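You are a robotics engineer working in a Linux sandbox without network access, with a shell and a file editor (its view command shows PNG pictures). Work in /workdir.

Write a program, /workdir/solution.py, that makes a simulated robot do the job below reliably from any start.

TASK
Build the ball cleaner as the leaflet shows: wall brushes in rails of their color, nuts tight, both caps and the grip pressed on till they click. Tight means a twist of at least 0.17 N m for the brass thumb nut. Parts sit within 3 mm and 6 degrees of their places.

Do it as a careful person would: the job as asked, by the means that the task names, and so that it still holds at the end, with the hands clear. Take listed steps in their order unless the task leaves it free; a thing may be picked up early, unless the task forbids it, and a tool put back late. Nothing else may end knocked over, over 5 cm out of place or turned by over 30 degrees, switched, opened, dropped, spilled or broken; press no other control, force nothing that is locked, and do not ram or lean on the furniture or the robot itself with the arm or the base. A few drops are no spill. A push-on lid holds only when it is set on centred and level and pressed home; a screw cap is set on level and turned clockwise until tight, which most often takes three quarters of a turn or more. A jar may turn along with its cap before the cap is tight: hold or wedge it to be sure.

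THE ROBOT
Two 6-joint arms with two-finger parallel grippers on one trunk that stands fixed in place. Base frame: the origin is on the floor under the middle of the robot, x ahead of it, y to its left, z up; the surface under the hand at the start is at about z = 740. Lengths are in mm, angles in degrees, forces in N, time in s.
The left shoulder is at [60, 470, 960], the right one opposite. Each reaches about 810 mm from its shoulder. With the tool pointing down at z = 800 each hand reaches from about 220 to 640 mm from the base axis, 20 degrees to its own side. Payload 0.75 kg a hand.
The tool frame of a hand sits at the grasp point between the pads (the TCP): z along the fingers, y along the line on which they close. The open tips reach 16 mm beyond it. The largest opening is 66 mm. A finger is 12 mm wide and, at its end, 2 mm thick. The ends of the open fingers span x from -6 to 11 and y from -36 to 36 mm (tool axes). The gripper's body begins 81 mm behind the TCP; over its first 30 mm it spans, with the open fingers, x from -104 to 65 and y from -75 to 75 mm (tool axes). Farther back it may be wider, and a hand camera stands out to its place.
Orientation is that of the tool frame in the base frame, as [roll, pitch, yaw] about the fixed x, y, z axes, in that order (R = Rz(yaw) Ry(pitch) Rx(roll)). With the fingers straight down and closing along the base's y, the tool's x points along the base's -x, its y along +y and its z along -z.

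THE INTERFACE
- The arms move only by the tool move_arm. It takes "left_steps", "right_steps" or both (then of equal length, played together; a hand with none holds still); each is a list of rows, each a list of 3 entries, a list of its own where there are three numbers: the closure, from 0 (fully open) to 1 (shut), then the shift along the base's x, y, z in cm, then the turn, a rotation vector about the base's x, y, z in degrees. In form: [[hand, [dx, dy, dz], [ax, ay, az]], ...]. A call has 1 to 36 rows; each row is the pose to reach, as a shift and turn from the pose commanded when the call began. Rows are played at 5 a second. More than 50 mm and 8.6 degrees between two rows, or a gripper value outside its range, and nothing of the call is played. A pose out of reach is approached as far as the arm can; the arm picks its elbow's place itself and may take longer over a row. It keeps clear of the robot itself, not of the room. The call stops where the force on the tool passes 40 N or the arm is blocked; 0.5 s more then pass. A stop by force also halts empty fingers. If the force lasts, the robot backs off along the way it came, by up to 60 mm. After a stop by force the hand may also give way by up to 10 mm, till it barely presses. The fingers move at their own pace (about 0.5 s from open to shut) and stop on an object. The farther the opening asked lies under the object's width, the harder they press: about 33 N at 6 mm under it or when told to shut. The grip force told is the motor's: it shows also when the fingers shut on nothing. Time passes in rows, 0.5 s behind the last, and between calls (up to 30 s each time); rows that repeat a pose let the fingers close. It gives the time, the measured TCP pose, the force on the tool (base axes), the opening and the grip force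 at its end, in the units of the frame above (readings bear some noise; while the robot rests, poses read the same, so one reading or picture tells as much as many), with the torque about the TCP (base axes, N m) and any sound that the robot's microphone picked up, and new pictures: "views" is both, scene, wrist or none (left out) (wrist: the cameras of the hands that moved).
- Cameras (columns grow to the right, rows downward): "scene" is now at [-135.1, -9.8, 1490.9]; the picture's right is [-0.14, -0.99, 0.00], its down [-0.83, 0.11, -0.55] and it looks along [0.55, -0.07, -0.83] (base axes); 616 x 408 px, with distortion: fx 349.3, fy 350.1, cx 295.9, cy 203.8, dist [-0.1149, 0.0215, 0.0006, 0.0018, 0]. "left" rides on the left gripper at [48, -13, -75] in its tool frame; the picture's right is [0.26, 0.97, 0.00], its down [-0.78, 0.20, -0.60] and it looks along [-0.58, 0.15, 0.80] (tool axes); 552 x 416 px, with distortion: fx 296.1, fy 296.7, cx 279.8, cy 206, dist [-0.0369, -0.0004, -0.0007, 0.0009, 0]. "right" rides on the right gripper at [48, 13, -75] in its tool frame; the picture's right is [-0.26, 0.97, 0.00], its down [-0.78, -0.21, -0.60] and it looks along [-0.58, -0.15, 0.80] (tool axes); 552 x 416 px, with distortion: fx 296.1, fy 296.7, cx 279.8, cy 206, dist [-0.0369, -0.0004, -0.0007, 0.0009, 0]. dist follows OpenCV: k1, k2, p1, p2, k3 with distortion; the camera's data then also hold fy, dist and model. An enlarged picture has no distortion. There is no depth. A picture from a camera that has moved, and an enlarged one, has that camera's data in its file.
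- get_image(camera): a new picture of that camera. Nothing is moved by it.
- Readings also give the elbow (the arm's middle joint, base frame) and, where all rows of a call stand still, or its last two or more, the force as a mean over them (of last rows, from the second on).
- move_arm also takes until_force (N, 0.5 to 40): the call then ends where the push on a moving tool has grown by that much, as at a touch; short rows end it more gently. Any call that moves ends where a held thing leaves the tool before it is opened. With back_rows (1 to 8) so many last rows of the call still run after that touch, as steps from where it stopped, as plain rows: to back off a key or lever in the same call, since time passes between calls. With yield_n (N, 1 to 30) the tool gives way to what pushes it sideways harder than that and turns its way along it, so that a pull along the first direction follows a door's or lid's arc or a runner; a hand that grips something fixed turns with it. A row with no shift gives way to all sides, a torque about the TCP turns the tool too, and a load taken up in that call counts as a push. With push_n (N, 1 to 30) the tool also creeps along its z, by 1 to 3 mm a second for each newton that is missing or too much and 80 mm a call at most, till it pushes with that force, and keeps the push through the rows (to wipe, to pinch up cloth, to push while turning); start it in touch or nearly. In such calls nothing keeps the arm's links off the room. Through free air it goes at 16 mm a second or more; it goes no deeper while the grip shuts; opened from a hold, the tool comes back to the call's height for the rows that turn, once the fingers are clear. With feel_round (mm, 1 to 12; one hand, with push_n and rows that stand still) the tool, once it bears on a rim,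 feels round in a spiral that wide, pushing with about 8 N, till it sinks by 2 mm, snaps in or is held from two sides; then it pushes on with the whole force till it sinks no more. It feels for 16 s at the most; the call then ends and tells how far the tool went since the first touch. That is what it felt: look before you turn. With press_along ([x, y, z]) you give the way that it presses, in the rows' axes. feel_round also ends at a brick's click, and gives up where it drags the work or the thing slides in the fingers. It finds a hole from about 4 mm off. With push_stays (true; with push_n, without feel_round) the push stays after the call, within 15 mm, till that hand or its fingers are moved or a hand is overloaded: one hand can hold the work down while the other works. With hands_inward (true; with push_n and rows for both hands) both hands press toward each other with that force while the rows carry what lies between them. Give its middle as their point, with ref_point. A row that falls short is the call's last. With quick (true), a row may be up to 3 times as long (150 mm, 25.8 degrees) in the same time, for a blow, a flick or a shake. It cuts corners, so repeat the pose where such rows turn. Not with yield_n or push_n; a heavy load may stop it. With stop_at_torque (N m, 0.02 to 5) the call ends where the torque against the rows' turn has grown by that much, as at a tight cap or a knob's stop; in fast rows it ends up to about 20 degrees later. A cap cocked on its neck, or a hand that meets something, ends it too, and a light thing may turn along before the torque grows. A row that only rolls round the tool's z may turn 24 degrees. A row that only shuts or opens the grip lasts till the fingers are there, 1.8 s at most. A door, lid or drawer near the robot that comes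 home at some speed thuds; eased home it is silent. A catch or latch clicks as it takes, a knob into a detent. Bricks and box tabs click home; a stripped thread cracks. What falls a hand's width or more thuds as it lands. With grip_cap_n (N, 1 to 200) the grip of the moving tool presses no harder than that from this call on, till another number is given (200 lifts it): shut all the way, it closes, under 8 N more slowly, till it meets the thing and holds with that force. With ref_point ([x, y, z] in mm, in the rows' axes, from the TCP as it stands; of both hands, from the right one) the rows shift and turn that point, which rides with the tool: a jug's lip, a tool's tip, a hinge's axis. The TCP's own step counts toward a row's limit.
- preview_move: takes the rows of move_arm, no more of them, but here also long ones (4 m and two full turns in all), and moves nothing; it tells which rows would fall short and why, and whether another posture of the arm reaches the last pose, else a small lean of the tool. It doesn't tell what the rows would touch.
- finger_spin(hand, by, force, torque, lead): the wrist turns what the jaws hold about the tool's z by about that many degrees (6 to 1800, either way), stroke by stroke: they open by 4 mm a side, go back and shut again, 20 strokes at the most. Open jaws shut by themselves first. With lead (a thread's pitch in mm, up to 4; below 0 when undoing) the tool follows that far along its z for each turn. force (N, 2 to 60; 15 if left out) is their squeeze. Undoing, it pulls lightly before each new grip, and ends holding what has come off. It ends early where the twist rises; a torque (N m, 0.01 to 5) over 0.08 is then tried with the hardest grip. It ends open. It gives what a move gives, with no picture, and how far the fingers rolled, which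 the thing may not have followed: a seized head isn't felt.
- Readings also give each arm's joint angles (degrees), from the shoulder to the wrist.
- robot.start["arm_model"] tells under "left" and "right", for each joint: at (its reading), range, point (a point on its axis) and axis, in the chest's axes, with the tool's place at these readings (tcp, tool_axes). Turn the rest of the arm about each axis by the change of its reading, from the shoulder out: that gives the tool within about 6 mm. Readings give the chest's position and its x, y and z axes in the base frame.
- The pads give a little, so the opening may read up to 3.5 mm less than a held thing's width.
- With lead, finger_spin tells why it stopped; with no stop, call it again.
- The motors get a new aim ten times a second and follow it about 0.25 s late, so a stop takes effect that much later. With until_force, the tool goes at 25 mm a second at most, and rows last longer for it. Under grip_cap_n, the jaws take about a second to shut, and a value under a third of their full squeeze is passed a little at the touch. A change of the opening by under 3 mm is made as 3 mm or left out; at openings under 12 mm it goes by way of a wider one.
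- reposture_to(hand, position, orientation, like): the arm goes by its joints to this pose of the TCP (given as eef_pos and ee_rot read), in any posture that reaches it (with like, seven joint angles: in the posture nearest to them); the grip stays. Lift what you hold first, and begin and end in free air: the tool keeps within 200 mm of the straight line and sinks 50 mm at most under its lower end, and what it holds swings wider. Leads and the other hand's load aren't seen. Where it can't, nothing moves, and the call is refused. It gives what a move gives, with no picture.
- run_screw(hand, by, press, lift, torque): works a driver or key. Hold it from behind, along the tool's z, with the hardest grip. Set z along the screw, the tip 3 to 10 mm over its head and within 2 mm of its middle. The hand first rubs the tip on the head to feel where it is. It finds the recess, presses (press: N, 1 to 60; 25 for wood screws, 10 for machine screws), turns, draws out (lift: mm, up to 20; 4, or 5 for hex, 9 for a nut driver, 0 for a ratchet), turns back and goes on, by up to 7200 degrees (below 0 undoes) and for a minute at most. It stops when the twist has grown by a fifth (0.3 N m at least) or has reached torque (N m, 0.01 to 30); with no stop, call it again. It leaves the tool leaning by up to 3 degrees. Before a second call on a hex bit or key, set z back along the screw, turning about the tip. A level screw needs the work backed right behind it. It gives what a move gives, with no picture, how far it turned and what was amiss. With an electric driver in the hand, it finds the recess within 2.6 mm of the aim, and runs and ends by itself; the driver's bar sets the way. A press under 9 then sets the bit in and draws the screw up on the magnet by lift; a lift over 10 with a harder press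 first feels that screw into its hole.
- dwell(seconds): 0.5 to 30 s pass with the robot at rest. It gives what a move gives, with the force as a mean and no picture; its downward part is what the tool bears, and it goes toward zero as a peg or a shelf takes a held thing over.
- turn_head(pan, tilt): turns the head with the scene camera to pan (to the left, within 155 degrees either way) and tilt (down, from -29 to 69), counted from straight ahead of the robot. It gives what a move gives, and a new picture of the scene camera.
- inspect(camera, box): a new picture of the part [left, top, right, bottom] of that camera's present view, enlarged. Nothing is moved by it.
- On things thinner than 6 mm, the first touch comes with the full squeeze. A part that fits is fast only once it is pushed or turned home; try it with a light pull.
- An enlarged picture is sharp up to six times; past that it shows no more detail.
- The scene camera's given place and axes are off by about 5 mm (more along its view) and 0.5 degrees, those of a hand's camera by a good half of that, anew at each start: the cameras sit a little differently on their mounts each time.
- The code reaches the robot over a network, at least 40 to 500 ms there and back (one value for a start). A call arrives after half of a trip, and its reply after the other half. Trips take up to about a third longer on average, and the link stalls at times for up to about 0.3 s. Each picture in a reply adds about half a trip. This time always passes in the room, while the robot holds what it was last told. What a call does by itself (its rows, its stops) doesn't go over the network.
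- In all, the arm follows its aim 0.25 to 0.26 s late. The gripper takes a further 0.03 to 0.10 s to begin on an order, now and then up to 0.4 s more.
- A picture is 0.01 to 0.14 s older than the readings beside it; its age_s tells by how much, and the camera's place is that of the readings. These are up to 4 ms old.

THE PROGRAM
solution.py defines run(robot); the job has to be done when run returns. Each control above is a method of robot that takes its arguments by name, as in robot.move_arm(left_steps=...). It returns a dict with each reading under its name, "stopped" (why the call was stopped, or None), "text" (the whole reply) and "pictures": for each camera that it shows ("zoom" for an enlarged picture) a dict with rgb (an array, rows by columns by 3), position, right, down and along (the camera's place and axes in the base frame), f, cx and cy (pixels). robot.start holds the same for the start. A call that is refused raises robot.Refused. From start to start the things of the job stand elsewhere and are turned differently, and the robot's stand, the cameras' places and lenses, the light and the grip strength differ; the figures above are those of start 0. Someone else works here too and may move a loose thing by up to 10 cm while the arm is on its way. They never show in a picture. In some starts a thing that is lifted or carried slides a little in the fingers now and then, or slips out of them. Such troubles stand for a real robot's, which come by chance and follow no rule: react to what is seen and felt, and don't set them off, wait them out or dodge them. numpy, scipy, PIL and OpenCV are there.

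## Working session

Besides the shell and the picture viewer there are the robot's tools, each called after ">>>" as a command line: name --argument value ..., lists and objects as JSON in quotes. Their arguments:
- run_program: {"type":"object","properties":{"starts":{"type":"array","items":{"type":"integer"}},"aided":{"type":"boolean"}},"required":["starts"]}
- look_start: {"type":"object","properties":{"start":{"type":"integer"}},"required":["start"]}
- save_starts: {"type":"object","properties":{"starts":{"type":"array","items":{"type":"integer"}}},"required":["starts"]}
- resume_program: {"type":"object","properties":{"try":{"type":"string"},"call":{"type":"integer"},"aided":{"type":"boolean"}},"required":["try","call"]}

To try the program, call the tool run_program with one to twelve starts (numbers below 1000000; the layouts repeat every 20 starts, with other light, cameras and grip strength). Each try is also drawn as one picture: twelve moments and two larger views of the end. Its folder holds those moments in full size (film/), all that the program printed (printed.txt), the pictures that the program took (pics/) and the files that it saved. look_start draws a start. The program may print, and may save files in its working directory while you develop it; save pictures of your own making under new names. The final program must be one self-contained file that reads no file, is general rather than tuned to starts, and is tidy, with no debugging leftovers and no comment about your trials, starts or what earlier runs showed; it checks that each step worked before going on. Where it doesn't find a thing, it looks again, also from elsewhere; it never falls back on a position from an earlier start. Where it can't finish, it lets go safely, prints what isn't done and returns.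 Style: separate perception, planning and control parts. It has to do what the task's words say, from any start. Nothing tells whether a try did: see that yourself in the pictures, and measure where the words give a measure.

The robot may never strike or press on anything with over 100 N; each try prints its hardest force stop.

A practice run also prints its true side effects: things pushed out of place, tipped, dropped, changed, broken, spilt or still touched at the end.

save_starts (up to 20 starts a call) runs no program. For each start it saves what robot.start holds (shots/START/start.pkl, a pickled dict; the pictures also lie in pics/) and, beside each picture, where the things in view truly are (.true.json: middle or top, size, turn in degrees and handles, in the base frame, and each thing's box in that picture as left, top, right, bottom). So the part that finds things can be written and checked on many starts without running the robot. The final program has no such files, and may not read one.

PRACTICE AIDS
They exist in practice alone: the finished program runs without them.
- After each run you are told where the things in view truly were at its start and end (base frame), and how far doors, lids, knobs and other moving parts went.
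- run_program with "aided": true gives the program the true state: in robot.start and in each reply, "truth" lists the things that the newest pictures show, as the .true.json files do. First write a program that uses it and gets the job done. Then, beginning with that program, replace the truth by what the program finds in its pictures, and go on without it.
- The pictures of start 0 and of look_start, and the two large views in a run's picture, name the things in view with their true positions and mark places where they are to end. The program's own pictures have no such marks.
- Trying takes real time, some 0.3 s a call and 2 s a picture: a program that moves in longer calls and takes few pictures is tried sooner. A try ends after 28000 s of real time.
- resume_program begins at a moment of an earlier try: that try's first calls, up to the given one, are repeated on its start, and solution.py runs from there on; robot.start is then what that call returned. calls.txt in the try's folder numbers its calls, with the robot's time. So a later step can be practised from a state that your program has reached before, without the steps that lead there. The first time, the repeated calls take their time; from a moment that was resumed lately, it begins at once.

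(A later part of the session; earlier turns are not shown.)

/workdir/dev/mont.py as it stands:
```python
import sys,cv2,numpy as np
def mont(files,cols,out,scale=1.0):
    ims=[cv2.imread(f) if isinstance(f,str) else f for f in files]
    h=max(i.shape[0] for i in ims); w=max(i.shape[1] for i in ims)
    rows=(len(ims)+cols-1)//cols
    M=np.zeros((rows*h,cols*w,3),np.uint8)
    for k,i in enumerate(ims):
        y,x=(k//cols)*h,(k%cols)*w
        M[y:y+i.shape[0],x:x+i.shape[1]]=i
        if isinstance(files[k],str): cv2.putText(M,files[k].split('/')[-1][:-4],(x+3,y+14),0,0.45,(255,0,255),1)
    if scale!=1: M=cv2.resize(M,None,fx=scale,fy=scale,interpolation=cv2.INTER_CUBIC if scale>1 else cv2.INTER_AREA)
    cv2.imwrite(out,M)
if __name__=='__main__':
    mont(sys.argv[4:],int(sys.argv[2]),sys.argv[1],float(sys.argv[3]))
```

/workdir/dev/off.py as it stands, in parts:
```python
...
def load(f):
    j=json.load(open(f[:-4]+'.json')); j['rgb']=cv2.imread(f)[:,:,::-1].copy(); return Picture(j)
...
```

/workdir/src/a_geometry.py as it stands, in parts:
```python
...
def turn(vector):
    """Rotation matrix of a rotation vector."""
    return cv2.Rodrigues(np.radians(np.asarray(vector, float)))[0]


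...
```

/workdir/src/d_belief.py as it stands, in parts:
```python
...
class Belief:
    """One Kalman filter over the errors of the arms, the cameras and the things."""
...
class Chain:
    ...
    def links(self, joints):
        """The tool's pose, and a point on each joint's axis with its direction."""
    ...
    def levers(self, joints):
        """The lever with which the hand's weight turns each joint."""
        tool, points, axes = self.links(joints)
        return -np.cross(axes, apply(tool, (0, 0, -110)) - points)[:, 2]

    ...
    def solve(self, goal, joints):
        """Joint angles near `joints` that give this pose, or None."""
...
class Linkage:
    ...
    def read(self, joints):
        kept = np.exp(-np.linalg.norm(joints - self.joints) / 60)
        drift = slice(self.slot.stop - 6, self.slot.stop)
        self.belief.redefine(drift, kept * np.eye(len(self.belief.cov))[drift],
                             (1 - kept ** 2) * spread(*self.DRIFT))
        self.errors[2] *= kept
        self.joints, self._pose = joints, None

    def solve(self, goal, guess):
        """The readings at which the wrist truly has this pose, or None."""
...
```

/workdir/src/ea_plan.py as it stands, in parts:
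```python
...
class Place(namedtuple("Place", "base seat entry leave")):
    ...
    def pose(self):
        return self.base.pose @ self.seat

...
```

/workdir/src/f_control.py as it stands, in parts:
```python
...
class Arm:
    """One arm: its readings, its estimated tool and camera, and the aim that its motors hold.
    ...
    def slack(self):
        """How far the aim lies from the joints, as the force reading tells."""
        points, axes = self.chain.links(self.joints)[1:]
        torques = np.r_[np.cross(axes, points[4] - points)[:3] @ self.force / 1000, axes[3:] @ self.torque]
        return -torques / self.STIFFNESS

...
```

```bash
cd /workdir; cat > dev/s5.py <<'EOF'
import pickle,sys,numpy as np
exec(''.join(open(f).read() for f in sorted(__import__('glob').glob('src/*.py'))))
np.set_printoptions(precision=2,suppress=True,linewidth=200,sign=' ',floatmode='fixed')
run=sys.argv[1]; side=sys.argv[2]
D=pickle.load(open(f'runs/{run}/log.pkl','rb'))
st={**pickle.load(open('shots/0/start.pkl','rb')),**D['start']}
arm=Arm(side,st,Belief())
a,b=int(sys.argv[3]),int(sys.argv[4])
cmd=None
for e in D['log']:
    r=e['reply']
    if 'left_eef_pos' not in r: continue
    q0=arm.joints; arm.read(r)
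    if e['n']<a or e['n']>b: continue
    if cmd is None:
        cmd=arm.chain.links(arm.joints+arm.slack()-arm.SAG*arm.chain.levers(arm.joints))[0]
    else:
        rows=e['args'].get(side+'_steps')
        if rows:
            _,sh,ro=rows[-1]; cmd=pose(cmd[:3,3]+10*np.array(sh),turn(ro)@cmd[:3,:3])
    qc=arm.chain.solve(cmd,arm.joints)+arm.SAG*arm.chain.levers(arm.joints)
    print(e['n'],'dq',arm.joints-q0,'aim-q',qc-arm.joints,'tau',arm.slack()*arm.STIFFNESS,'cmd-read',(cmd-arm.reading)[:3,3].round(1))
EOF
python3 dev/s5.py 010_start0 right 81 91;  python3 dev/s5.py 010_start0 right 102 112; python3 dev/s5.py 009_start2 left 112 122
```

```text
81 dq [ 11.26 -25.59  52.42  -4.75 -28.67  14.84] aim-q [ 0.11  0.41  0.23 -0.02 -0.25  0.02] tau [ 0.16  0.81  0.46 -0.01 -0.11  0.01] cmd-read [ 2.70  3.90  5.00]
83 dq [-0.30  2.48  0.83  0.63 -3.31 -0.82] aim-q [-0.42  0.39 -0.13 -0.00  0.11 -0.13] tau [-0.35  0.39 -0.22 -0.05 -0.02 -0.06] cmd-read [ 6.50  2.00  6.10]
84 dq [-0.00  0.01 -0.75 -0.39  0.59  0.60] aim-q [-0.11 -0.31 -0.43 -0.21  0.16  0.20] tau [-0.05 -0.54 -0.30  0.02 -0.11  0.00] cmd-read [  8.30   6.40  12.80]
86 dq [ 0.04  0.67  0.54 -0.34 -1.12  0.02] aim-q [ 0.14  0.29  0.16  0.08  0.02 -0.40] tau [ 0.19  0.51  0.49 -0.05 -0.12 -0.04] cmd-read [ 2.50  4.10  5.80]
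87 dq [ 0.00 -0.32  0.01  0.82  0.16 -0.63] aim-q [-0.14 -0.92 -0.64 -0.17  0.27  0.20] tau [-0.06 -1.82 -0.79 -0.02  0.13 -0.03] cmd-read [ 10.60   8.50  18.00]
88 dq [ 0.02  0.28 -0.01 -0.95 -0.08  1.16] aim-q [-0.16  0.44 -0.69 -0.06  0.21  0.16] tau [ 0.36  0.56 -1.00  0.03  0.03  0.04] cmd-read [ 7.90  5.90  7.90]
89 dq [-0.09  0.54 -0.46  0.41 -0.65 -0.80] aim-q [-0.07  0.89 -0.32  0.13 -0.32 -0.02] tau [ 0.10  4.15 -0.19 -0.04 -0.11 -0.03] cmd-read [ 5.30  5.00  3.50]
90 dq [ 0.02  0.32  0.00  0.59 -0.54 -0.17] aim-q [-0.10  0.57 -0.32 -0.47  0.22  0.15] tau [ 0.03  0.85  0.29 -0.02 -0.09 -0.05] cmd-read [ 5.80  3.60  5.60]
91 dq [ 0.01 -4.39 -0.48  0.66  4.78 -0.64] aim-q [-0.15 -1.03 -0.50 -0.01  0.19 -0.20] tau [-0.16 -1.50 -0.95 -0.05  0.04 -0.07] cmd-read [  9.60   7.80  19.00]
102 dq [27.06 -5.89 -7.29 -0.47 20.34 -3.88] aim-q [-0.18  0.67  0.27  0.09 -0.20 -0.29] tau [-0.27  1.34  0.54  0.04 -0.09 -0.07] cmd-read [ 2.20  1.00  5.70]
104 dq [ -0.96  -4.29  11.24   1.87 -13.87  -1.80] aim-q [-0.72 -0.80  0.36  0.08 -0.41 -0.32] tau [-0.24 -1.86  0.53  0.02 -0.08 -0.05] cmd-read [  7.70   1.70  17.60]
106 dq [ 0.06  0.23  0.40 -0.61 -0.89  0.39] aim-q [-0.04  0.72  0.43 -0.32 -0.24  0.61] tau [ 0.45  1.00  0.64 -0.05 -0.12  0.07] cmd-read [ 2.40  1.10  4.20]
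107 dq [ 0.15  0.09  0.15 -0.45  0.26  0.88] aim-q [-0.07  0.73  0.32  0.05 -0.06  0.11] tau [-0.38  1.36  0.83  0.03  0.06  0.11] cmd-read [ 1.50  1.50  4.60]
108 dq [ 0.01 -0.01  0.08  0.68 -0.62 -0.57] aim-q [-0.36  0.02 -0.41  0.06  0.11 -0.36] tau [-0.18 -0.22 -0.00  0.03 -0.05 -0.06] cmd-read [  5.60   4.20  14.40]
109 dq [-0.01  0.56  0.79 -0.41 -1.00 -0.11] aim-q [-0.63  1.02 -0.01 -0.13  0.06  0.37] tau [-0.49  1.46  1.25 -0.02 -0.10  0.05] cmd-read [ 6.60 -0.20  3.70]
110 dq [ 0.01 -0.02  0.06 -0.08 -0.13  0.35] aim-q [-0.36  1.05 -0.70  0.27  0.15  0.02] tau [-0.11  2.10 -0.13  0.05  0.00  0.08] cmd-read [ 4.90  4.50  6.70]
111 dq [-0.04  0.14  0.20  0.11 -0.42  0.04] aim-q [-0.31  3.39  1.26  0.28  0.14 -0.28] tau [ 0.52 12.27  7.44 -0.06 -0.11  0.01] cmd-read [ -2.50  -9.40 -22.30]
112 dq [-0.04  0.64  0.08  0.02 -0.33 -0.43] aim-q [-0.27  4.73  2.28  0.43  0.38  0.15] tau [  0.74  17.80   9.63   0.19   0.26   0.09] cmd-read [ -8.00 -18.50 -37.50]
112 dq [35.48 -5.37 -3.34 -5.23 49.08 76.35] aim-q [-0.03  0.70  0.43  0.09 -0.16  0.13] tau [-0.05  1.39  0.85  0.04 -0.07  0.03] cmd-read [ 1.70  0.00  6.00]
114 dq [-0.46  1.14  2.24  0.02 -2.59  1.21] aim-q [-0.36  1.03 -0.31 -0.07  0.44  0.29] tau [-0.33  0.90  0.75 -0.05 -0.07  0.09] cmd-read [ 4.80  1.30  6.90]
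115 dq [ 0.11  0.61 -0.83 -0.06  1.09  0.19] aim-q [ 0.32  0.74 -0.86 -0.02  0.21  0.25] tau [ 0.72  0.87 -0.89 -0.04  0.10  0.08] cmd-read [ 1.10 -5.30 11.60]
116 dq [ 0.19 -0.10 -0.11 -0.01 -0.62  0.06] aim-q [ 0.26 -0.87 -0.01  0.15 -0.01 -0.39] tau [-0.04 -1.98  0.34  0.03 -0.02 -0.04] cmd-read [ 0.90 -4.70 22.10]
118 dq [-0.04 -0.34  0.49  0.28 -0.26 -0.05] aim-q [-0.36 -0.80 -0.01  0.02  0.05  0.24] tau [-0.80 -1.42  0.70 -0.02 -0.04  0.08] cmd-read [ 5.70 -1.00 21.60]
119 dq [-0.17 -0.07  0.21 -0.13  0.43  0.26] aim-q [-0.25  0.77 -0.52 -0.28 -0.01  0.06] tau [-0.34  0.78 -0.52 -0.10 -0.03  0.10] cmd-read [ 5.80 -1.40 10.00]
120 dq [ 0.04  0.14 -0.00 -0.15 -0.59 -0.09] aim-q [ 0.38  0.76 -0.83  0.03 -0.10 -0.58] tau [ 0.76  0.91 -0.85 -0.03 -0.06 -0.06] cmd-read [ 1.00 -6.60 11.00]
121 dq [ 0.19  0.00 -0.18  0.04  0.25 -0.43] aim-q [ 0.26  0.05 -0.88  0.15  0.17 -0.26] tau [ 0.54 -0.40 -0.99 -0.02  0.08 -0.09] cmd-read [ 1.60 -6.20 17.60]
122 dq [ 0.32 -0.04  1.44 -1.60 -3.47  3.20] aim-q [-0.74  4.01  1.12  1.91 -1.95  0.19] tau [-2.63 17.79  8.87  0.02 -0.60  0.23] cmd-read [  0.20   4.50 -30.90]
```

```bash
cd /workdir; for s in 2 7; do echo "#### $s"; cut -c1-170 runs/010_start$s/say.txt | awk '/TAKE floor/{s=1} /TAKE crank/{s=2} s==2 || /LOWER|RELEASED|TRUTH|in hand|before/' | grep -v -e "move r" -e "board+" -e "stops so far: ., the hardest at .. N$" | head -80; done
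```

```text
#### 2
[19 44.4]    TRUTH tub [328.  -12.3 739.5] 9.0 {'size': [190.0, 194.0, 103.0], 'tilt': 0, 'foot_top_z': [740.0, 843.0]}
[30 59.0]   in hand [ 1.  -0.4 -0.  -0.1 -0.2 -0.1]
[38 70.5]   before lower [-0.5 -0.3 41.8 -0.  -0.   0. ] aside [0 0]
[43 77.5]   LOWERED floor brush [-1.1  0.2  1.4  0.1  0.3 -0. ] F [-3.2  6.2  6.3]
[46 80.3]   RELEASED floor brush [-0.4  0.   1.7  0.1 -0.4 -0. ]
[46 80.3]    TRUTH floor brush [-0.1 -0.7 16.5] -59.0 {'size': [94.0, 94.0, 24.0], 'tilt': 0, 'foot_top_z': [756.0, 780.0]}
[54 91.0]   in hand [-0.2 -2.2  1.7 -0.5  0.6 -0.6]
[60 99.7]   before lower [-0.3  0.2 16.4  0.   0.   0.1] aside [0 0]
[63 103.7]   LOWERED rotor [ 0.5 -1.7  0.6 -0.3 -0.2 -0.3] F [ 1.4 -3.7  9.4]
[66 106.9]   RELEASED rotor [ 0.2 -0.3  0.1  0.1  0.1 -0.5]
[66 106.9]    TRUTH rotor [ 0.  -0.1 40.5] 0.0 {'size': [78.0, 68.0, 88.0], 'tilt': 0, 'foot_top_z': [780.0, 868.0]}
[66 106.9] ===== TAKE crank right [  0 -16   9] -90 0
[68 113.0] move l by [ 14.6 555.7  73.8] off [ 2.1 -0.8  6.7] Fz 0.0 w 19.8
[69 113.0]   fit right crank share 0.56 n 182 twist [-0.4 -0.  -1.   0.  -0.2  0.8] 0.1s 
[72 115.8]   fit right crank share 0.51 n 183 twist [-0.1  0.  -0.1 -0.  -0.   0.2] 0.1s 
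[76 121.0] grip right 0 -> 21.8 22.4 [-5.5 -3.4  1.2]
[78 122.6]   fit right crank share 0.61 n 168 twist [-0.3 -2.8 -3.5 -2.  -0.6  0.7] 0.1s 
[78 122.6]   in hand [-0.2 -3.8 -3.7 -2.1 -0.5  0.7]
[80 126.3]   fit right tub+ share 0.61 n 397 twist [-0.1  2.3 -0.9  0.3  0.5  0.1] 0.1s 
[80 126.3]   fit right crank share 0.59 n 163 twist [ 0.4  2.7  2.8  4.2  0.3 -0.7] 0.1s 
[80 126.3]   fit right rotor share 0.66 n 174 twist [0.3 0.2 0.5 0.5 0.  0.1] 0.1s 
[83 129.0]   fit right tub+ share 0.62 n 392 twist [-0.  -0.1 -0.3 -0.1  0.1 -0.1] 0.1s 
[83 129.0]   fit right crank share 0.57 n 167 twist [ 0.1  0.5  0.6  0.4  0.2 -0.1] 0.1s 
[83 129.0]   fit right rotor share 0.64 n 159 twist [ 0.2  0.1  0.7  0.  -0.2  0. ] 0.1s 
[86 132.7]   before lower [ 0.1 -1.  21.4 -0.3 -0.  -0.2] aside [0 0]
[89 136.7]   LOWERED crank [ 0.9  2.  -1.6  0.2  0.   0. ] F [3.  4.7 9.3]
[90 137.9] grip right 30.5 -> 30.7 0.2 [0.5 1.4 1.8]
[92 139.7]   fit right tub+ share 0.57 n 519 twist [-0.4  0.5  0.1  0.3 -0.2  0.1] 0.2s 
[92 139.7]   fit right crank share 0.61 n 168 twist [-0.7 -0.9 -2.7  1.4  0.8  0.3] 0.1s 
[92 139.7]   RELEASED crank [-0.6 -0.7 -2.3  1.3  0.8  0.3]
[92 139.7]    TRUTH rotor [-0.3 -2.1 40.5] 0.0 {'size': [78.0, 68.0, 88.0], 'tilt': 3, 'foot_top_z': [778.0, 871.0]}
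[92 139.7]    TRUTH crank [ -0.5  -5.5 105.5] 0.0 {'size': [83.0, 24.0, 36.0], 'tilt': 8, 'foot_top_z': [839.0, 886.0]}
[92 139.7] CHECKPOINT crank call 92
[92 139.7] ===== TAKE shaft cap right [0 0 9] 200 0
[95 145.4]   fit right shaft cap share 0.79 n 88 twist [ 0.2  0.2  0.8 -0.   0.2  0. ] 0.0s 
[97 147.3]   fit right shaft cap share 0.79 n 86 twist [ 0.  -0.3 -0.3  0.1  0.3 -0. ] 0.0s 
[101 152.3] grip right 0 -> 19.5 21.8 [ 4.2  2.3 -0.3]
[103 153.7]   fit right shaft cap share 0.78 n 63 twist [-1.8 -0.2 -0.1  0.6 -0.1 -0.1] 0.1s 
[103 153.7]   in hand [-0.5  0.1 -3.8  0.6 -0.3 -0.3]
[105 157.8]   fit right tub+ share 0.62 n 400 twist [-0.5 -0.1 -1.  -0.1  0.6  0. ] 0.1s 
[105 157.8]   fit right shaft cap share 0.74 n 61 twist [-0.5 -0.2 -1.   2.2 -1.  -0. ] 0.0s 
[105 157.8]   fit right rotor+ share 0.64 n 201 twist [-0.1  0.1 -1.   0.8  0.5 -0.3] 0.1s 
[107 159.6]   fit right tub+ share 0.65 n 327 twist [ 0.  -0.1  0.  -0.2 -0.1  0.2] 0.1s 
[107 159.6]   fit right shaft cap share 0.73 n 67 twist [ 0.1  0.7 -0.1  4.2 -0.   0. ] 0.0s 
[107 159.6]   fit right rotor+ share 0.60 n 169 twist [-0.1  0.2 -0.1 -0.   0.2  0. ] 0.1s 
[108 161.4]   before lower [ 0.1  0.5  9.4  0.  -0.  -0. ] aside [0 0]
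[109 162.8]   LOWERED shaft cap [ 0.5  0.3 -0.  -0.1 -0.2 -0.1] F [1.8 3.1 3.9]
[110 164.4]    >> move_arm None || heard: snap
[110 164.4]   press [ 2.  -0.1  3.2 -0.3  0.5  0. ] F [ 2.1  3.  21.3] T [-0.05  0.2   0.02] w 19.5
[111 166.1]   press [ 3.5 -1.1  7.  -0.2  1.   0. ] F [ 5.4  8.2 35.7] T [-0.14  0.06  0.01] w 19.5
[112 167.3]    >> move_arm stopped in row 4 (right hand): the force on the tool passed its limit at 40 N (the readings are from after the stop); the commanded pose is now
[112 167.3]   press [ 2.8 -1.7  6.5  0.   0.6  0.1] F [1.9 3.3 3. ] T [-0.06  0.03  0.01] w 19.5
[113 168.7]   press [ 3.2 -0.7  4.6 -0.2  0.9 -0. ] F [-3.  -4.  -2.6] T [ 0.04 -0.05 -0.05] w 19.5
[114 170.1] grip right 28.6 -> 28.5 0.0 [ 0.1  0.4 -1.2]
[116 171.7]   fit right tub+ share 0.57 n 399 twist [ 0.3 -0.5 -0.  -0.  -0.1  0. ] 0.2s 
[116 171.7]   fit right shaft cap share 0.74 n 93 twist [ 2.   1.3  1.4 -1.5 -1.3 -0. ] 0.0s 
[116 171.7]   RELEASED shaft cap [ 1.5  1.   0.5 -1.4 -1.3  0. ]
[116 171.7]    TRUTH rotor [-0.3 -2.3 41.5] -1.0 {'size': [78.0, 68.0, 88.0], 'tilt': 4, 'foot_top_z': [778.0, 871.0]}
[116 171.7]    TRUTH shaft cap [  0.1  -5.8 122.8] 36.0 {'size': [21.0, 21.0, 16.0], 'tilt': 4, 'foot_top_z': [861.0, 878.0]}
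[116 171.7] CHECKPOINT shaft cap call 116
[116 171.7] ===== TAKE grip right [ 0  0 22] 200 0
[118 176.4]   fit right grip share 0.79 n 109 twist [ 0.6 -0.   2.5  0.   0.2 -0. ] 0.0s 
[120 178.2]   fit right grip share 0.68 n 110 twist [ 0.7 -0.1  2.1 -0.   0.4 -0. ] 0.0s 
[124 183.4] grip right 0 -> 21.4 22.2 [4.6 1.4 0.8]
[126 184.8]   fit right grip share 0.76 n 85 twist [ 0.3  1.   2.2  1.7  2.4 -0.1] 0.1s 
[126 184.8]   in hand [ 0.1  0.9  1.6  1.5  2.3 -0.1]
[128 189.2]   fit right tub+ share 0.61 n 321 twist [-1.9  1.9 -1.  -0.   0.2 -0. ] 0.1s 
[128 189.2]   fit right grip share 0.68 n 84 twist [ 0.2  0.2  0.3  0.2 -0.  -0. ] 0.0s 
[128 189.2]   fit right crank share 0.75 n 73 twist [  5.2  -0.1  -1.7   7.5 -11.1  -1.3] 0.0s 
[131 192.2]   fit right tub+ share 0.56 n 315 twist [ 0.3  0.1 -0.7 -0.4 -0.1 -0. ] 0.1s 
[131 192.2]   fit right grip share 0.72 n 86 twist [-0.1 -0.   0.1  0.1  0.   0. ] 0.0s 
[131 192.2]   fit right crank share 0.66 n 77 twist [-1.7 -0.1 -1.5  0.4 -9.5 -0.3] 0.0s 
[134 196.1]   before lower [ 1.5  1.1 26.3  0.4 -0.2 -0.2] aside [0 0]
[136 198.9]   LOWERED grip [-9.7  6.6 16.9  0.1  1.2 -0.8] F [ -3.9 -16.   17.5]
[139 201.2]   fit right tub+ share 0.53 n 316 twist [-0.5 -0.5 -0.7 -0.3  0.1 -0. ] 0.1s 
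[139 201.2]   fit right grip share 0.61 n 83 twist [ 2.7  0.7  1.3  1.3 -4.5 -0. ] 0.0s 
[139 201.2]   fit right crank share 0.92 n 35 twist [  4.    3.8   2.    6.6 -10.4  -4.4] 0.0s 
[142 205.7]   before lower [-5.1  2.  20.9  0.3  0.6 -0.4] aside [0 0]
[144 208.5]   LOWERED grip [-3.   0.3  6.6 -0.1  0.1  0.2] F [ -5.  -15.9  22.7]
[145 210.1]   press [ 6.6 -1.8  2.1  0.4  1.3  1. ] F [ -4.  -11.8  32.2] T [0.7  0.24 0.13] w 19.8
#### 7
[22 50.4]    TRUTH tub [295.  -19.4 739.5] 12.0 {'size': [190.0, 194.0, 103.0], 'tilt': 0, 'foot_top_z': [740.0, 843.0]}
[33 66.2]   in hand [ 0.1 -0.1  0.7 -0.1  0.3  0.1]
[41 79.0]   before lower [-0.6  0.2 38.3  0.2  0.3 -0.3] aside [0 0]
[46 86.6]   LOWERED floor brush [ 0.4 -0.4  1.5 -0.2 -0.3  0.2] F [-2.9  6.5  4.9]
[49 90.5]   RELEASED floor brush [ 0.7 -0.   1.8  0.3 -0.2 -0. ]
[49 90.5]    TRUTH floor brush [-0.2 -0.6 16.5] -59.0 {'size': [94.0, 94.0, 24.0], 'tilt': 0, 'foot_top_z': [756.0, 780.0]}
[59 104.8]   in hand [ 0.7 -0.4 -1.4  0.2 -0.5 -0.1]
[67 116.9]   before lower [ 0.5  0.6 15.8  0.2 -0.1  0.1] aside [0 0]
[70 121.2]   LOWERED rotor [ 1.1 -1.   0.4 -0.1 -0.2  0.1] F [-0.1 -0.6  7.3]
[73 124.9]   RELEASED rotor [ 0.1 -0.4 -0.2 -0.   0.2 -0.6]
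[73 124.9]    TRUTH rotor [-0.2 -0.4 40.5] 0.0 {'size': [78.0, 68.0, 88.0], 'tilt': 0, 'foot_top_z': [780.0, 868.0]}
[73 124.9] ===== TAKE crank right [  0 -16   9] -90 0
[75 131.6] move l by [ 39.2 564.8  68.1] off [ 3.  -1.1  6.9] Fz 1.7 w 19.8
[76 131.6]   fit right crank share 0.61 n 188 twist [-0.1 -0.5 -1.7  0.  -0.3  0.4] 0.1s 
[78 133.8]   fit right crank share 0.51 n 184 twist [ 0.1 -0.5 -0.4  0.   0.   0.2] 0.1s 
[81 138.6] grip right 0 -> 21.3 25.7 [2.4 0.  0.5]
[83 140.1]   fit right crank share 0.59 n 158 twist [-0.7 -2.2 -3.  -2.6  1.5  0.2] 0.1s 
[83 140.1]   in hand [-0.6 -0.3 -2.6 -2.1  1.4  0.2]
[85 144.4]   fit right tub+ share 0.65 n 358 twist [ 0.5 -1.6 -0.6 -0.1  0.9  0.3] 0.2s 
[85 144.4]   fit right crank share 0.55 n 160 twist [ 0.2  1.5  2.3  1.  -0.3 -0.3] 0.1s 
[85 144.4]   fit right rotor share 0.71 n 128 twist [ 0.2 -0.   0.1  0.2 -0.1  0. ] 0.1s 
[88 147.5]   fit right tub+ share 0.66 n 355 twist [-0.   0.2 -0.2  0.1  0.2 -0.1] 0.1s 
[88 147.5]   fit right crank share 0.57 n 162 twist [ 0.2  0.3  0.6  0.2  0.  -0.2] 0.1s 
[88 147.5]   fit right rotor share 0.69 n 138 twist [ 0.1  0.  -0.   0.1 -0.1  0.1] 0.1s 
[90 150.4]   before lower [-0.  -0.2 21.5 -0.1  0.1 -0.2] aside [0 0]
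[93 155.2]   LOWERED crank [ 0.   0.2 -1.2  0.2 -0.2  0.1] F [-2.9 -4.9  3.5]
[94 156.6] grip right 30.5 -> 30.4 0.0 [-2.  -3.3  1.1]
[96 158.5]   fit right tub+ share 0.59 n 505 twist [-0.9 -0.2 -0.2 -0.2  0.3  0.1] 0.2s 
[96 158.5]   fit right crank share 0.67 n 184 twist [-0.1 -2.9  1.1 11.2 -0.5  0.2] 0.1s 
[96 158.5]   RELEASED crank [-0.1 -2.8  1.2 11.1 -0.5  0.2]
[96 158.5]    TRUTH rotor [-0.6 -2.4 41.5] 0.0 {'size': [78.0, 68.0, 88.0], 'tilt': 4, 'foot_top_z': [778.0, 871.0]}
[96 158.5]    TRUTH crank [ -1.4  -5.6 105.5] 0.0 {'size': [83.0, 24.0, 36.0], 'tilt': 8, 'foot_top_z': [839.0, 886.0]}
[96 158.5] CHECKPOINT crank call 96
[96 158.5] ===== TAKE grip right [ 0  0 22] 200 0
[99 164.4]   fit right grip share 0.76 n 109 twist [ 0.6  0.   2.1 -0.1  0.3 -0. ] 0.0s 
[102 167.6]   fit right grip share 0.69 n 108 twist [ 0.5 -0.1  1.9 -0.   0.4  0. ] 0.0s 
[106 173.6] grip right 0 -> 21.6 25.8 [-2.6 -0.2  0.1]
[108 175.1]   fit right grip share 0.69 n 84 twist [-0.5 -0.7  2.2 -0.6  1.8 -0.1] 0.1s 
[108 175.1]   in hand [-1.5 -0.9  1.4 -0.7  2.1  0.2]
[110 179.7]   fit right tub+ share 0.67 n 363 twist [-0.8 -1.4 -0.5 -0.1 -0.   0.1] 0.2s 
[110 179.7]   fit right grip share 0.67 n 82 twist [ 0.2 -0.   0.2 -0.2 -0.6 -0. ] 0.1s 
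[110 179.7]   fit right crank share 0.78 n 121 twist [-0.2 -0.3 -0.5 -4.8  1.3 -0.4] 0.1s 
[113 182.9]   fit right tub+ share 0.68 n 339 twist [-0.7 -0.3 -0.3  0.1  0.2 -0. ] 0.2s 
[113 182.9]   fit right grip share 0.69 n 83 twist [-0.1 -0.  -0.1 -0.3 -0.   0. ] 0.0s 
[113 182.9]   fit right crank share 0.83 n 88 twist [-0.1 -0.6  0.7  0.1  0.4  0.1] 0.0s 
[116 186.9]   before lower [-0.9  0.3 27.6 -0.1  0.3 -0.2] aside [0 0]
[118 189.9]   LOWERED grip [-4.   1.4 16.8  0.   0.7  0. ] F [ 1.  -2.1  8.9]
[120 191.3]   fit right tub+ share 0.68 n 346 twist [-0.2  0.1 -0.4  0.1  0.  -0.1] 0.1s 
[120 191.3]   fit right grip share 0.61 n 86 twist [ 2.7  1.   0.5  1.8 -5.  -0. ] 0.1s 
[120 191.3]   fit right crank share 0.91 n 69 twist [ 0.  -0.3  0.4  0.   0.2 -0.3] 0.0s 
[122 194.4]   before lower [-0.2  0.  20.9 -0.1  0.2  0.1] aside [0 0]
[123 195.9]   LOWERED grip [-1.7  1.1 14.7 -0.1  0.5 -0.1] F [ 1.9 -1.1  9.7]
[126 198.4]   fit right tub+ share 0.61 n 336 twist [-1.2  2.1 -0.8  0.1 -0.1  0.2] 0.1s 
[126 198.4]   fit right grip share 0.39 n 83 twist [ 0.1  0.1 -0.5  0.  -0.8  0. ] 0.0s REJECTED
[126 198.4]   fit right crank share 0.81 n 85 twist [ 0.1 -0.   2.3  2.1 -0.6 -4. ] 0.0s 
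[126 198.4] EXC Traceback (most recent call last):
  File "solution.py", line 1753, in dev_run
    try: main(REC)
         ~~~~^^^^^
  File "solution.py", line 1857, in main
    else: job.do(steps(name)[0])
          ~~~~~~^^^^^^^^^^^^^^^^
  File "solution.py", line 1684, in do
    if self.fit(part, step):
       ~~~~~~~~^^^^^^^^^^^^
  File "solution.py", line 1668, in fit
    self.skills.insert(arm, part, place)
    ~~~~~~~~~~~~~~~~~~^^^^^^^^^^^^^^^^^^
  File "solution.py", line 1569, in insert
    self.look(arm, place.base, part)
    ~~~~~~~~~^^^^^^^^^^^^^^^^^^^^^^^
  File "solution.py", line 1524, in look
    raise Mishap(f"the {thing.name} is not where it was")
<run_path>.Mishap: the grip is not where it was
```

```bash
cd /workdir; cat > dev/s6.py <<'EOF'
import pickle,sys,numpy as np,glob
exec(''.join(open(f).read() for f in sorted(glob.glob('src/*.py'))))
np.set_printoptions(precision=2,suppress=True,linewidth=200,sign=' ',floatmode='fixed')
X=[];Y=[]
for run in sorted(glob.glob('runs/009*')+glob.glob('runs/010*')):
  D=pickle.load(open(f'{run}/log.pkl','rb'))
  st={**pickle.load(open('shots/0/start.pkl','rb')),**D['start']}
  for side in('left','right'):
    arm=Arm(side,st,Belief()); cmd=None;age=0
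    for e in D['log']:
        r=e['reply']
        if 'left_eef_pos' not in r: continue
        arm.read(r); rows=e['args'].get(side+'_steps')
        if not rows: continue
        if r['stopped'] or 'out of reach' in r['text'] or len(e['args'])>1: cmd=None; continue
        if cmd is not None: _,sh,ro=rows[-1]; cmd=pose(cmd[:3,3]+10*np.array(sh),turn(ro)@cmd[:3,:3])
        big=abs(arm.force[2])>12 or (np.linalg.norm(arm.force)>12 and np.abs(rows[-1][1]).max()>10 and arm.width<10 and arm.reading[2,3]<830)
        if big and cmd is not None:
            d=arm.chain.solve(cmd,arm.joints)+arm.SAG*arm.chain.levers(arm.joints)-arm.joints
            tool,p,ax=arm.chain.links(arm.joints)
            tau=-(np.cross(ax,tool[:3,3]-p)@arm.force/1000+ax@arm.torque)
            print(run[5:],e['n'],side[0],'F',arm.force.round(0),'d',d,'tau',tau); X.append(d);Y.append(tau)
        elif not big: cmd=arm.chain.links(arm.joints+arm.slack()-arm.SAG*arm.chain.levers(arm.joints))[0]
X=np.array(X);Y=np.array(Y); print((X*Y).sum(0)/(X*X).sum(0))
EOF
python3 dev/s6.py | tail -22; cut -c1-150 runs/010_start1/say.txt | head -30
```

```text
010_start0 111 r F [  3.00   3.00  25.00] d [-0.03  3.46  1.82  0.15  0.00  0.00] tau [  0.47  12.75   7.92   0.42   0.47   0.01]
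010_start0 112 r F [ 1.00 -1.00 36.00] d [ 0.02  4.84  2.80  0.31  0.24  0.43] tau [ 0.62 17.59  9.42  0.83 -0.23  0.09]
010_start2 12 l F [13.00 -3.00 -0.00] d [ 4.30  0.45  0.67  2.26  0.38 -0.14] tau [ 5.69  0.94  2.66  1.37  1.63 -0.05]
010_start2 110 r F [  2.00   3.00  21.00] d [-0.33  3.11  1.96 -0.58  0.35  0.13] tau [ 0.15 11.50  7.35 -0.50  0.90 -0.01]
010_start2 111 r F [  5.00   8.00  36.00] d [-0.30  4.90  3.07 -0.74  0.62  0.21] tau [ 0.29 19.68 13.40 -0.60  2.29 -0.00]
010_start2 135 r F [ -4.00 -11.00  12.00] d [ 0.75  1.62 -0.40  0.06 -0.07  0.77] tau [ 1.42  4.78 -0.14  0.48 -1.70  0.06]
010_start2 136 r F [ -4.00 -16.00  18.00] d [ 1.40  2.04  0.00  0.49 -0.33  0.50] tau [ 2.84  7.06  0.31  0.79 -2.05 -0.00]
010_start2 141 r F [-2.00 -9.00 17.00] d [ 0.64  2.42  0.67  0.29 -0.31  0.17] tau [ 1.54  7.11  2.53  0.30 -0.59 -0.06]
010_start2 142 r F [ -2.00 -10.00  17.00] d [ 0.96  2.67  0.85  1.49 -0.60 -1.19] tau [ 1.50  7.31  2.58  0.32 -0.41 -0.05]
010_start2 143 r F [ -5.00 -16.00  22.00] d [ 0.67  3.06  0.32  0.47 -0.89 -0.07] tau [ 1.99  8.79  1.28  0.19 -1.22 -0.06]
010_start2 144 r F [ -5.00 -16.00  23.00] d [ 0.86  3.15  0.26  0.06 -0.80  0.80] tau [ 1.91  9.19  1.63  0.24 -1.18 -0.03]
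010_start2 145 r F [ -4.00 -12.00  32.00] d [ 0.70  4.80  1.95  0.55  0.32 -0.48] tau [ 1.20 14.39  6.50  0.36  0.43 -0.31]
010_start3 98 l F [ 4.00 -6.00 13.00] d [ 0.54  0.63  1.39 -0.48 -0.99 -0.43] tau [ 0.34  7.00  4.71 -0.30  0.55  0.02]
010_start4 14 l F [16.00 -5.00 -0.00] d [ 5.46  0.51  0.24  1.77 -0.48  0.51] tau [ 6.46  1.16  3.48  1.85  1.94  0.16]
010_start4 94 r F [-8.00 -4.00 16.00] d [ 0.19  1.07 -0.38  1.46 -0.75 -1.34] tau [-0.28  4.76 -0.40  0.04 -0.54 -0.05]
010_start4 101 r F [-7.00 -4.00 16.00] d [ 0.38  1.12 -0.59 -0.40 -0.61  0.35] tau [-0.02  4.67 -0.40 -0.01 -0.63 -0.07]
010_start4 108 r F [-9.00 -5.00 18.00] d [-0.33  1.12 -0.40 -0.19 -0.66 -0.42] tau [-0.05  5.38 -0.63  0.04 -0.87 -0.02]
010_start5 14 l F [16.00 -4.00 -2.00] d [ 4.61 -0.66  0.84  1.15 -0.24  0.58] tau [ 7.30  0.54  2.91  2.00  1.90  0.14]
010_start5 98 r F [  1.00   4.00  28.00] d [ 0.20  3.55  1.71  0.02 -0.16  0.23] tau [-0.73 13.86  8.80 -0.72  0.58  0.15]
010_start6 12 l F [15.00 -5.00 -7.00] d [ 5.23 -0.21  1.19  2.02 -0.54  0.61] tau [ 6.38 -2.20  1.64  1.60  1.71 -0.07]
010_start7 15 l F [16.00 -1.00  0.00] d [ 5.69 -0.14  0.24  1.32  0.04 -0.01] tau [ 7.88  1.46  3.01  2.23  1.79 -0.10]
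[ 1.35  3.54  3.77  0.82  0.98  0.07]
[0 0.0] layout 1
[0 0.0]   fit left fingers+ share 0.90 n 130 twist [ 1.5 -1.2  0.3 -0.1  0.2  0.4] 0.1s 
[0 0.0]   fit right fingers+ share 0.97 n 130 twist [ 3.2  0.8 -2.5 -0.   0.   0.1] 0.1s 
[1 4.3] move l by [  3.5 441.7 -71.4] off [0.6 0.5 0.9] Fz 0.8 w 65.9
[1 4.3] move r by [ -70.4 -286.9  -60.7] off [0.5 0.3 0.7] Fz 1.6 w 65.9
[2 5.7]   fit scene board share 0.55 n 307 twist [-4.1 -1.5  5.4 -0.3 -0.  -0. ] 0.1s 
[2 5.7]   fit scene board share 0.51 n 307 twist [ 2.4  1.3 -0.1  0.2 -0.   0. ] 0.1s 
[2 5.7]   fit scene tub share 0.62 n 700 twist [ 0.6  0.  -0.7  0.1  0.  -0. ] 0.1s 
[3 5.7]   fit scene tub share 0.68 n 691 twist [-2.1 -1.7  0.2  0.3 -0.2  0. ] 0.2s 
[4 5.7]   fit scene board share 0.55 n 307 twist [-2.1 -1.8  0.5  0.1 -0.3  0.2] 0.1s 
[4 5.7]   fit scene seal ring share 0.74 n 581 twist [ 0.   0.  -0.   0.2  0.2 -0. ] 0.1s 
[4 5.7]   fit scene floor brush share 0.72 n 168 twist [-0.4  0.8  1.2  0.1  0.   0. ] 0.1s 
[4 5.7]   fit scene rotor share 0.77 n 295 twist [ 0.4 -0.3 -0.7  0.1 -0.1 -0. ] 0.1s 
[4 5.7]   fit scene red wall brush share 0.83 n 116 twist [-0.2 -0.2  0.   0.1 -0.  -0.2] 0.0s 
[4 5.7]   fit scene red wall brush share 0.73 n 117 twist [ 0.7 -0.  -1.   0.1 -0.  -0.1] 0.1s 
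[4 5.7]   fit scene blue wall brush share 0.78 n 117 twist [ 2.6  0.4 -2.7  0.1 -0.1 -0.1] 0.0s 
[4 5.7]   fit scene blue wall brush share 0.73 n 116 twist [-0.7 -0.4 -0.2  0.1 -0.1 -0.4] 0.1s 
[4 5.7]   fit scene bushing share 0.91 n 100 twist [ 0.5 -0.6 -1.1  0.  -0.   0. ] 0.0s 
[5 5.7]   fit scene board+ share 0.66 n 700 twist [-0.2  0.6  0.6  0.  -0.  -0. ] 0.2s 
[7 22.4]   fit scene tub share 0.69 n 700 twist [-2.8 -1.8  6.3  0.1 -0.1 -0. ] 0.1s 
[8 22.4]   fit scene board share 0.64 n 293 twist [ 1.3 -0.2 -1.7 -0.  -0.1  0.1] 0.1s 
[9 22.4]   fit scene board+ share 0.67 n 700 twist [-0.   0.3  0.3  0.1 -0.  -0. ] 0.1s 
[11 31.3]   fit scene tub share 0.70 n 700 twist [-1.4 -0.8  6.1 -0.  -0.1 -0.1] 0.2s 
[12 31.3]   fit scene board share 0.66 n 292 twist [-1.3 -1.5  1.7  0.   0.   0.1] 0.1s 
[13 31.3]   fit scene board+ share 0.68 n 700 twist [ 0.2  0.6  0.6 -0.  -0.   0.1] 0.2s 
[13 31.3] EXC Traceback (most recent call last):
  File "solution.py", line 1753, in dev_run
    try: main(REC)
         ~~~~^^^^^
  File "solution.py", line 1850, in main
```

```bash
cd /workdir; ls runs/010_start1/; python3 dev/mont.py /tmp/m1.jpg 2 0.7 runs/010_start1/o_002_scene.jpg runs/010_start1/o_005_scene.jpg
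```

```text
calls.txt
film
film.png
log.pkl
o_000_left.jpg
o_000_right.jpg
o_002_scene.jpg
o_003_scene.jpg
o_004_scene.jpg
o_005_scene.jpg
o_007_scene.jpg
o_008_scene.jpg
o_009_scene.jpg
o_011_scene.jpg
o_012_scene.jpg
o_013_scene.jpg
pics
printed.txt
say.txt
solution.py
```

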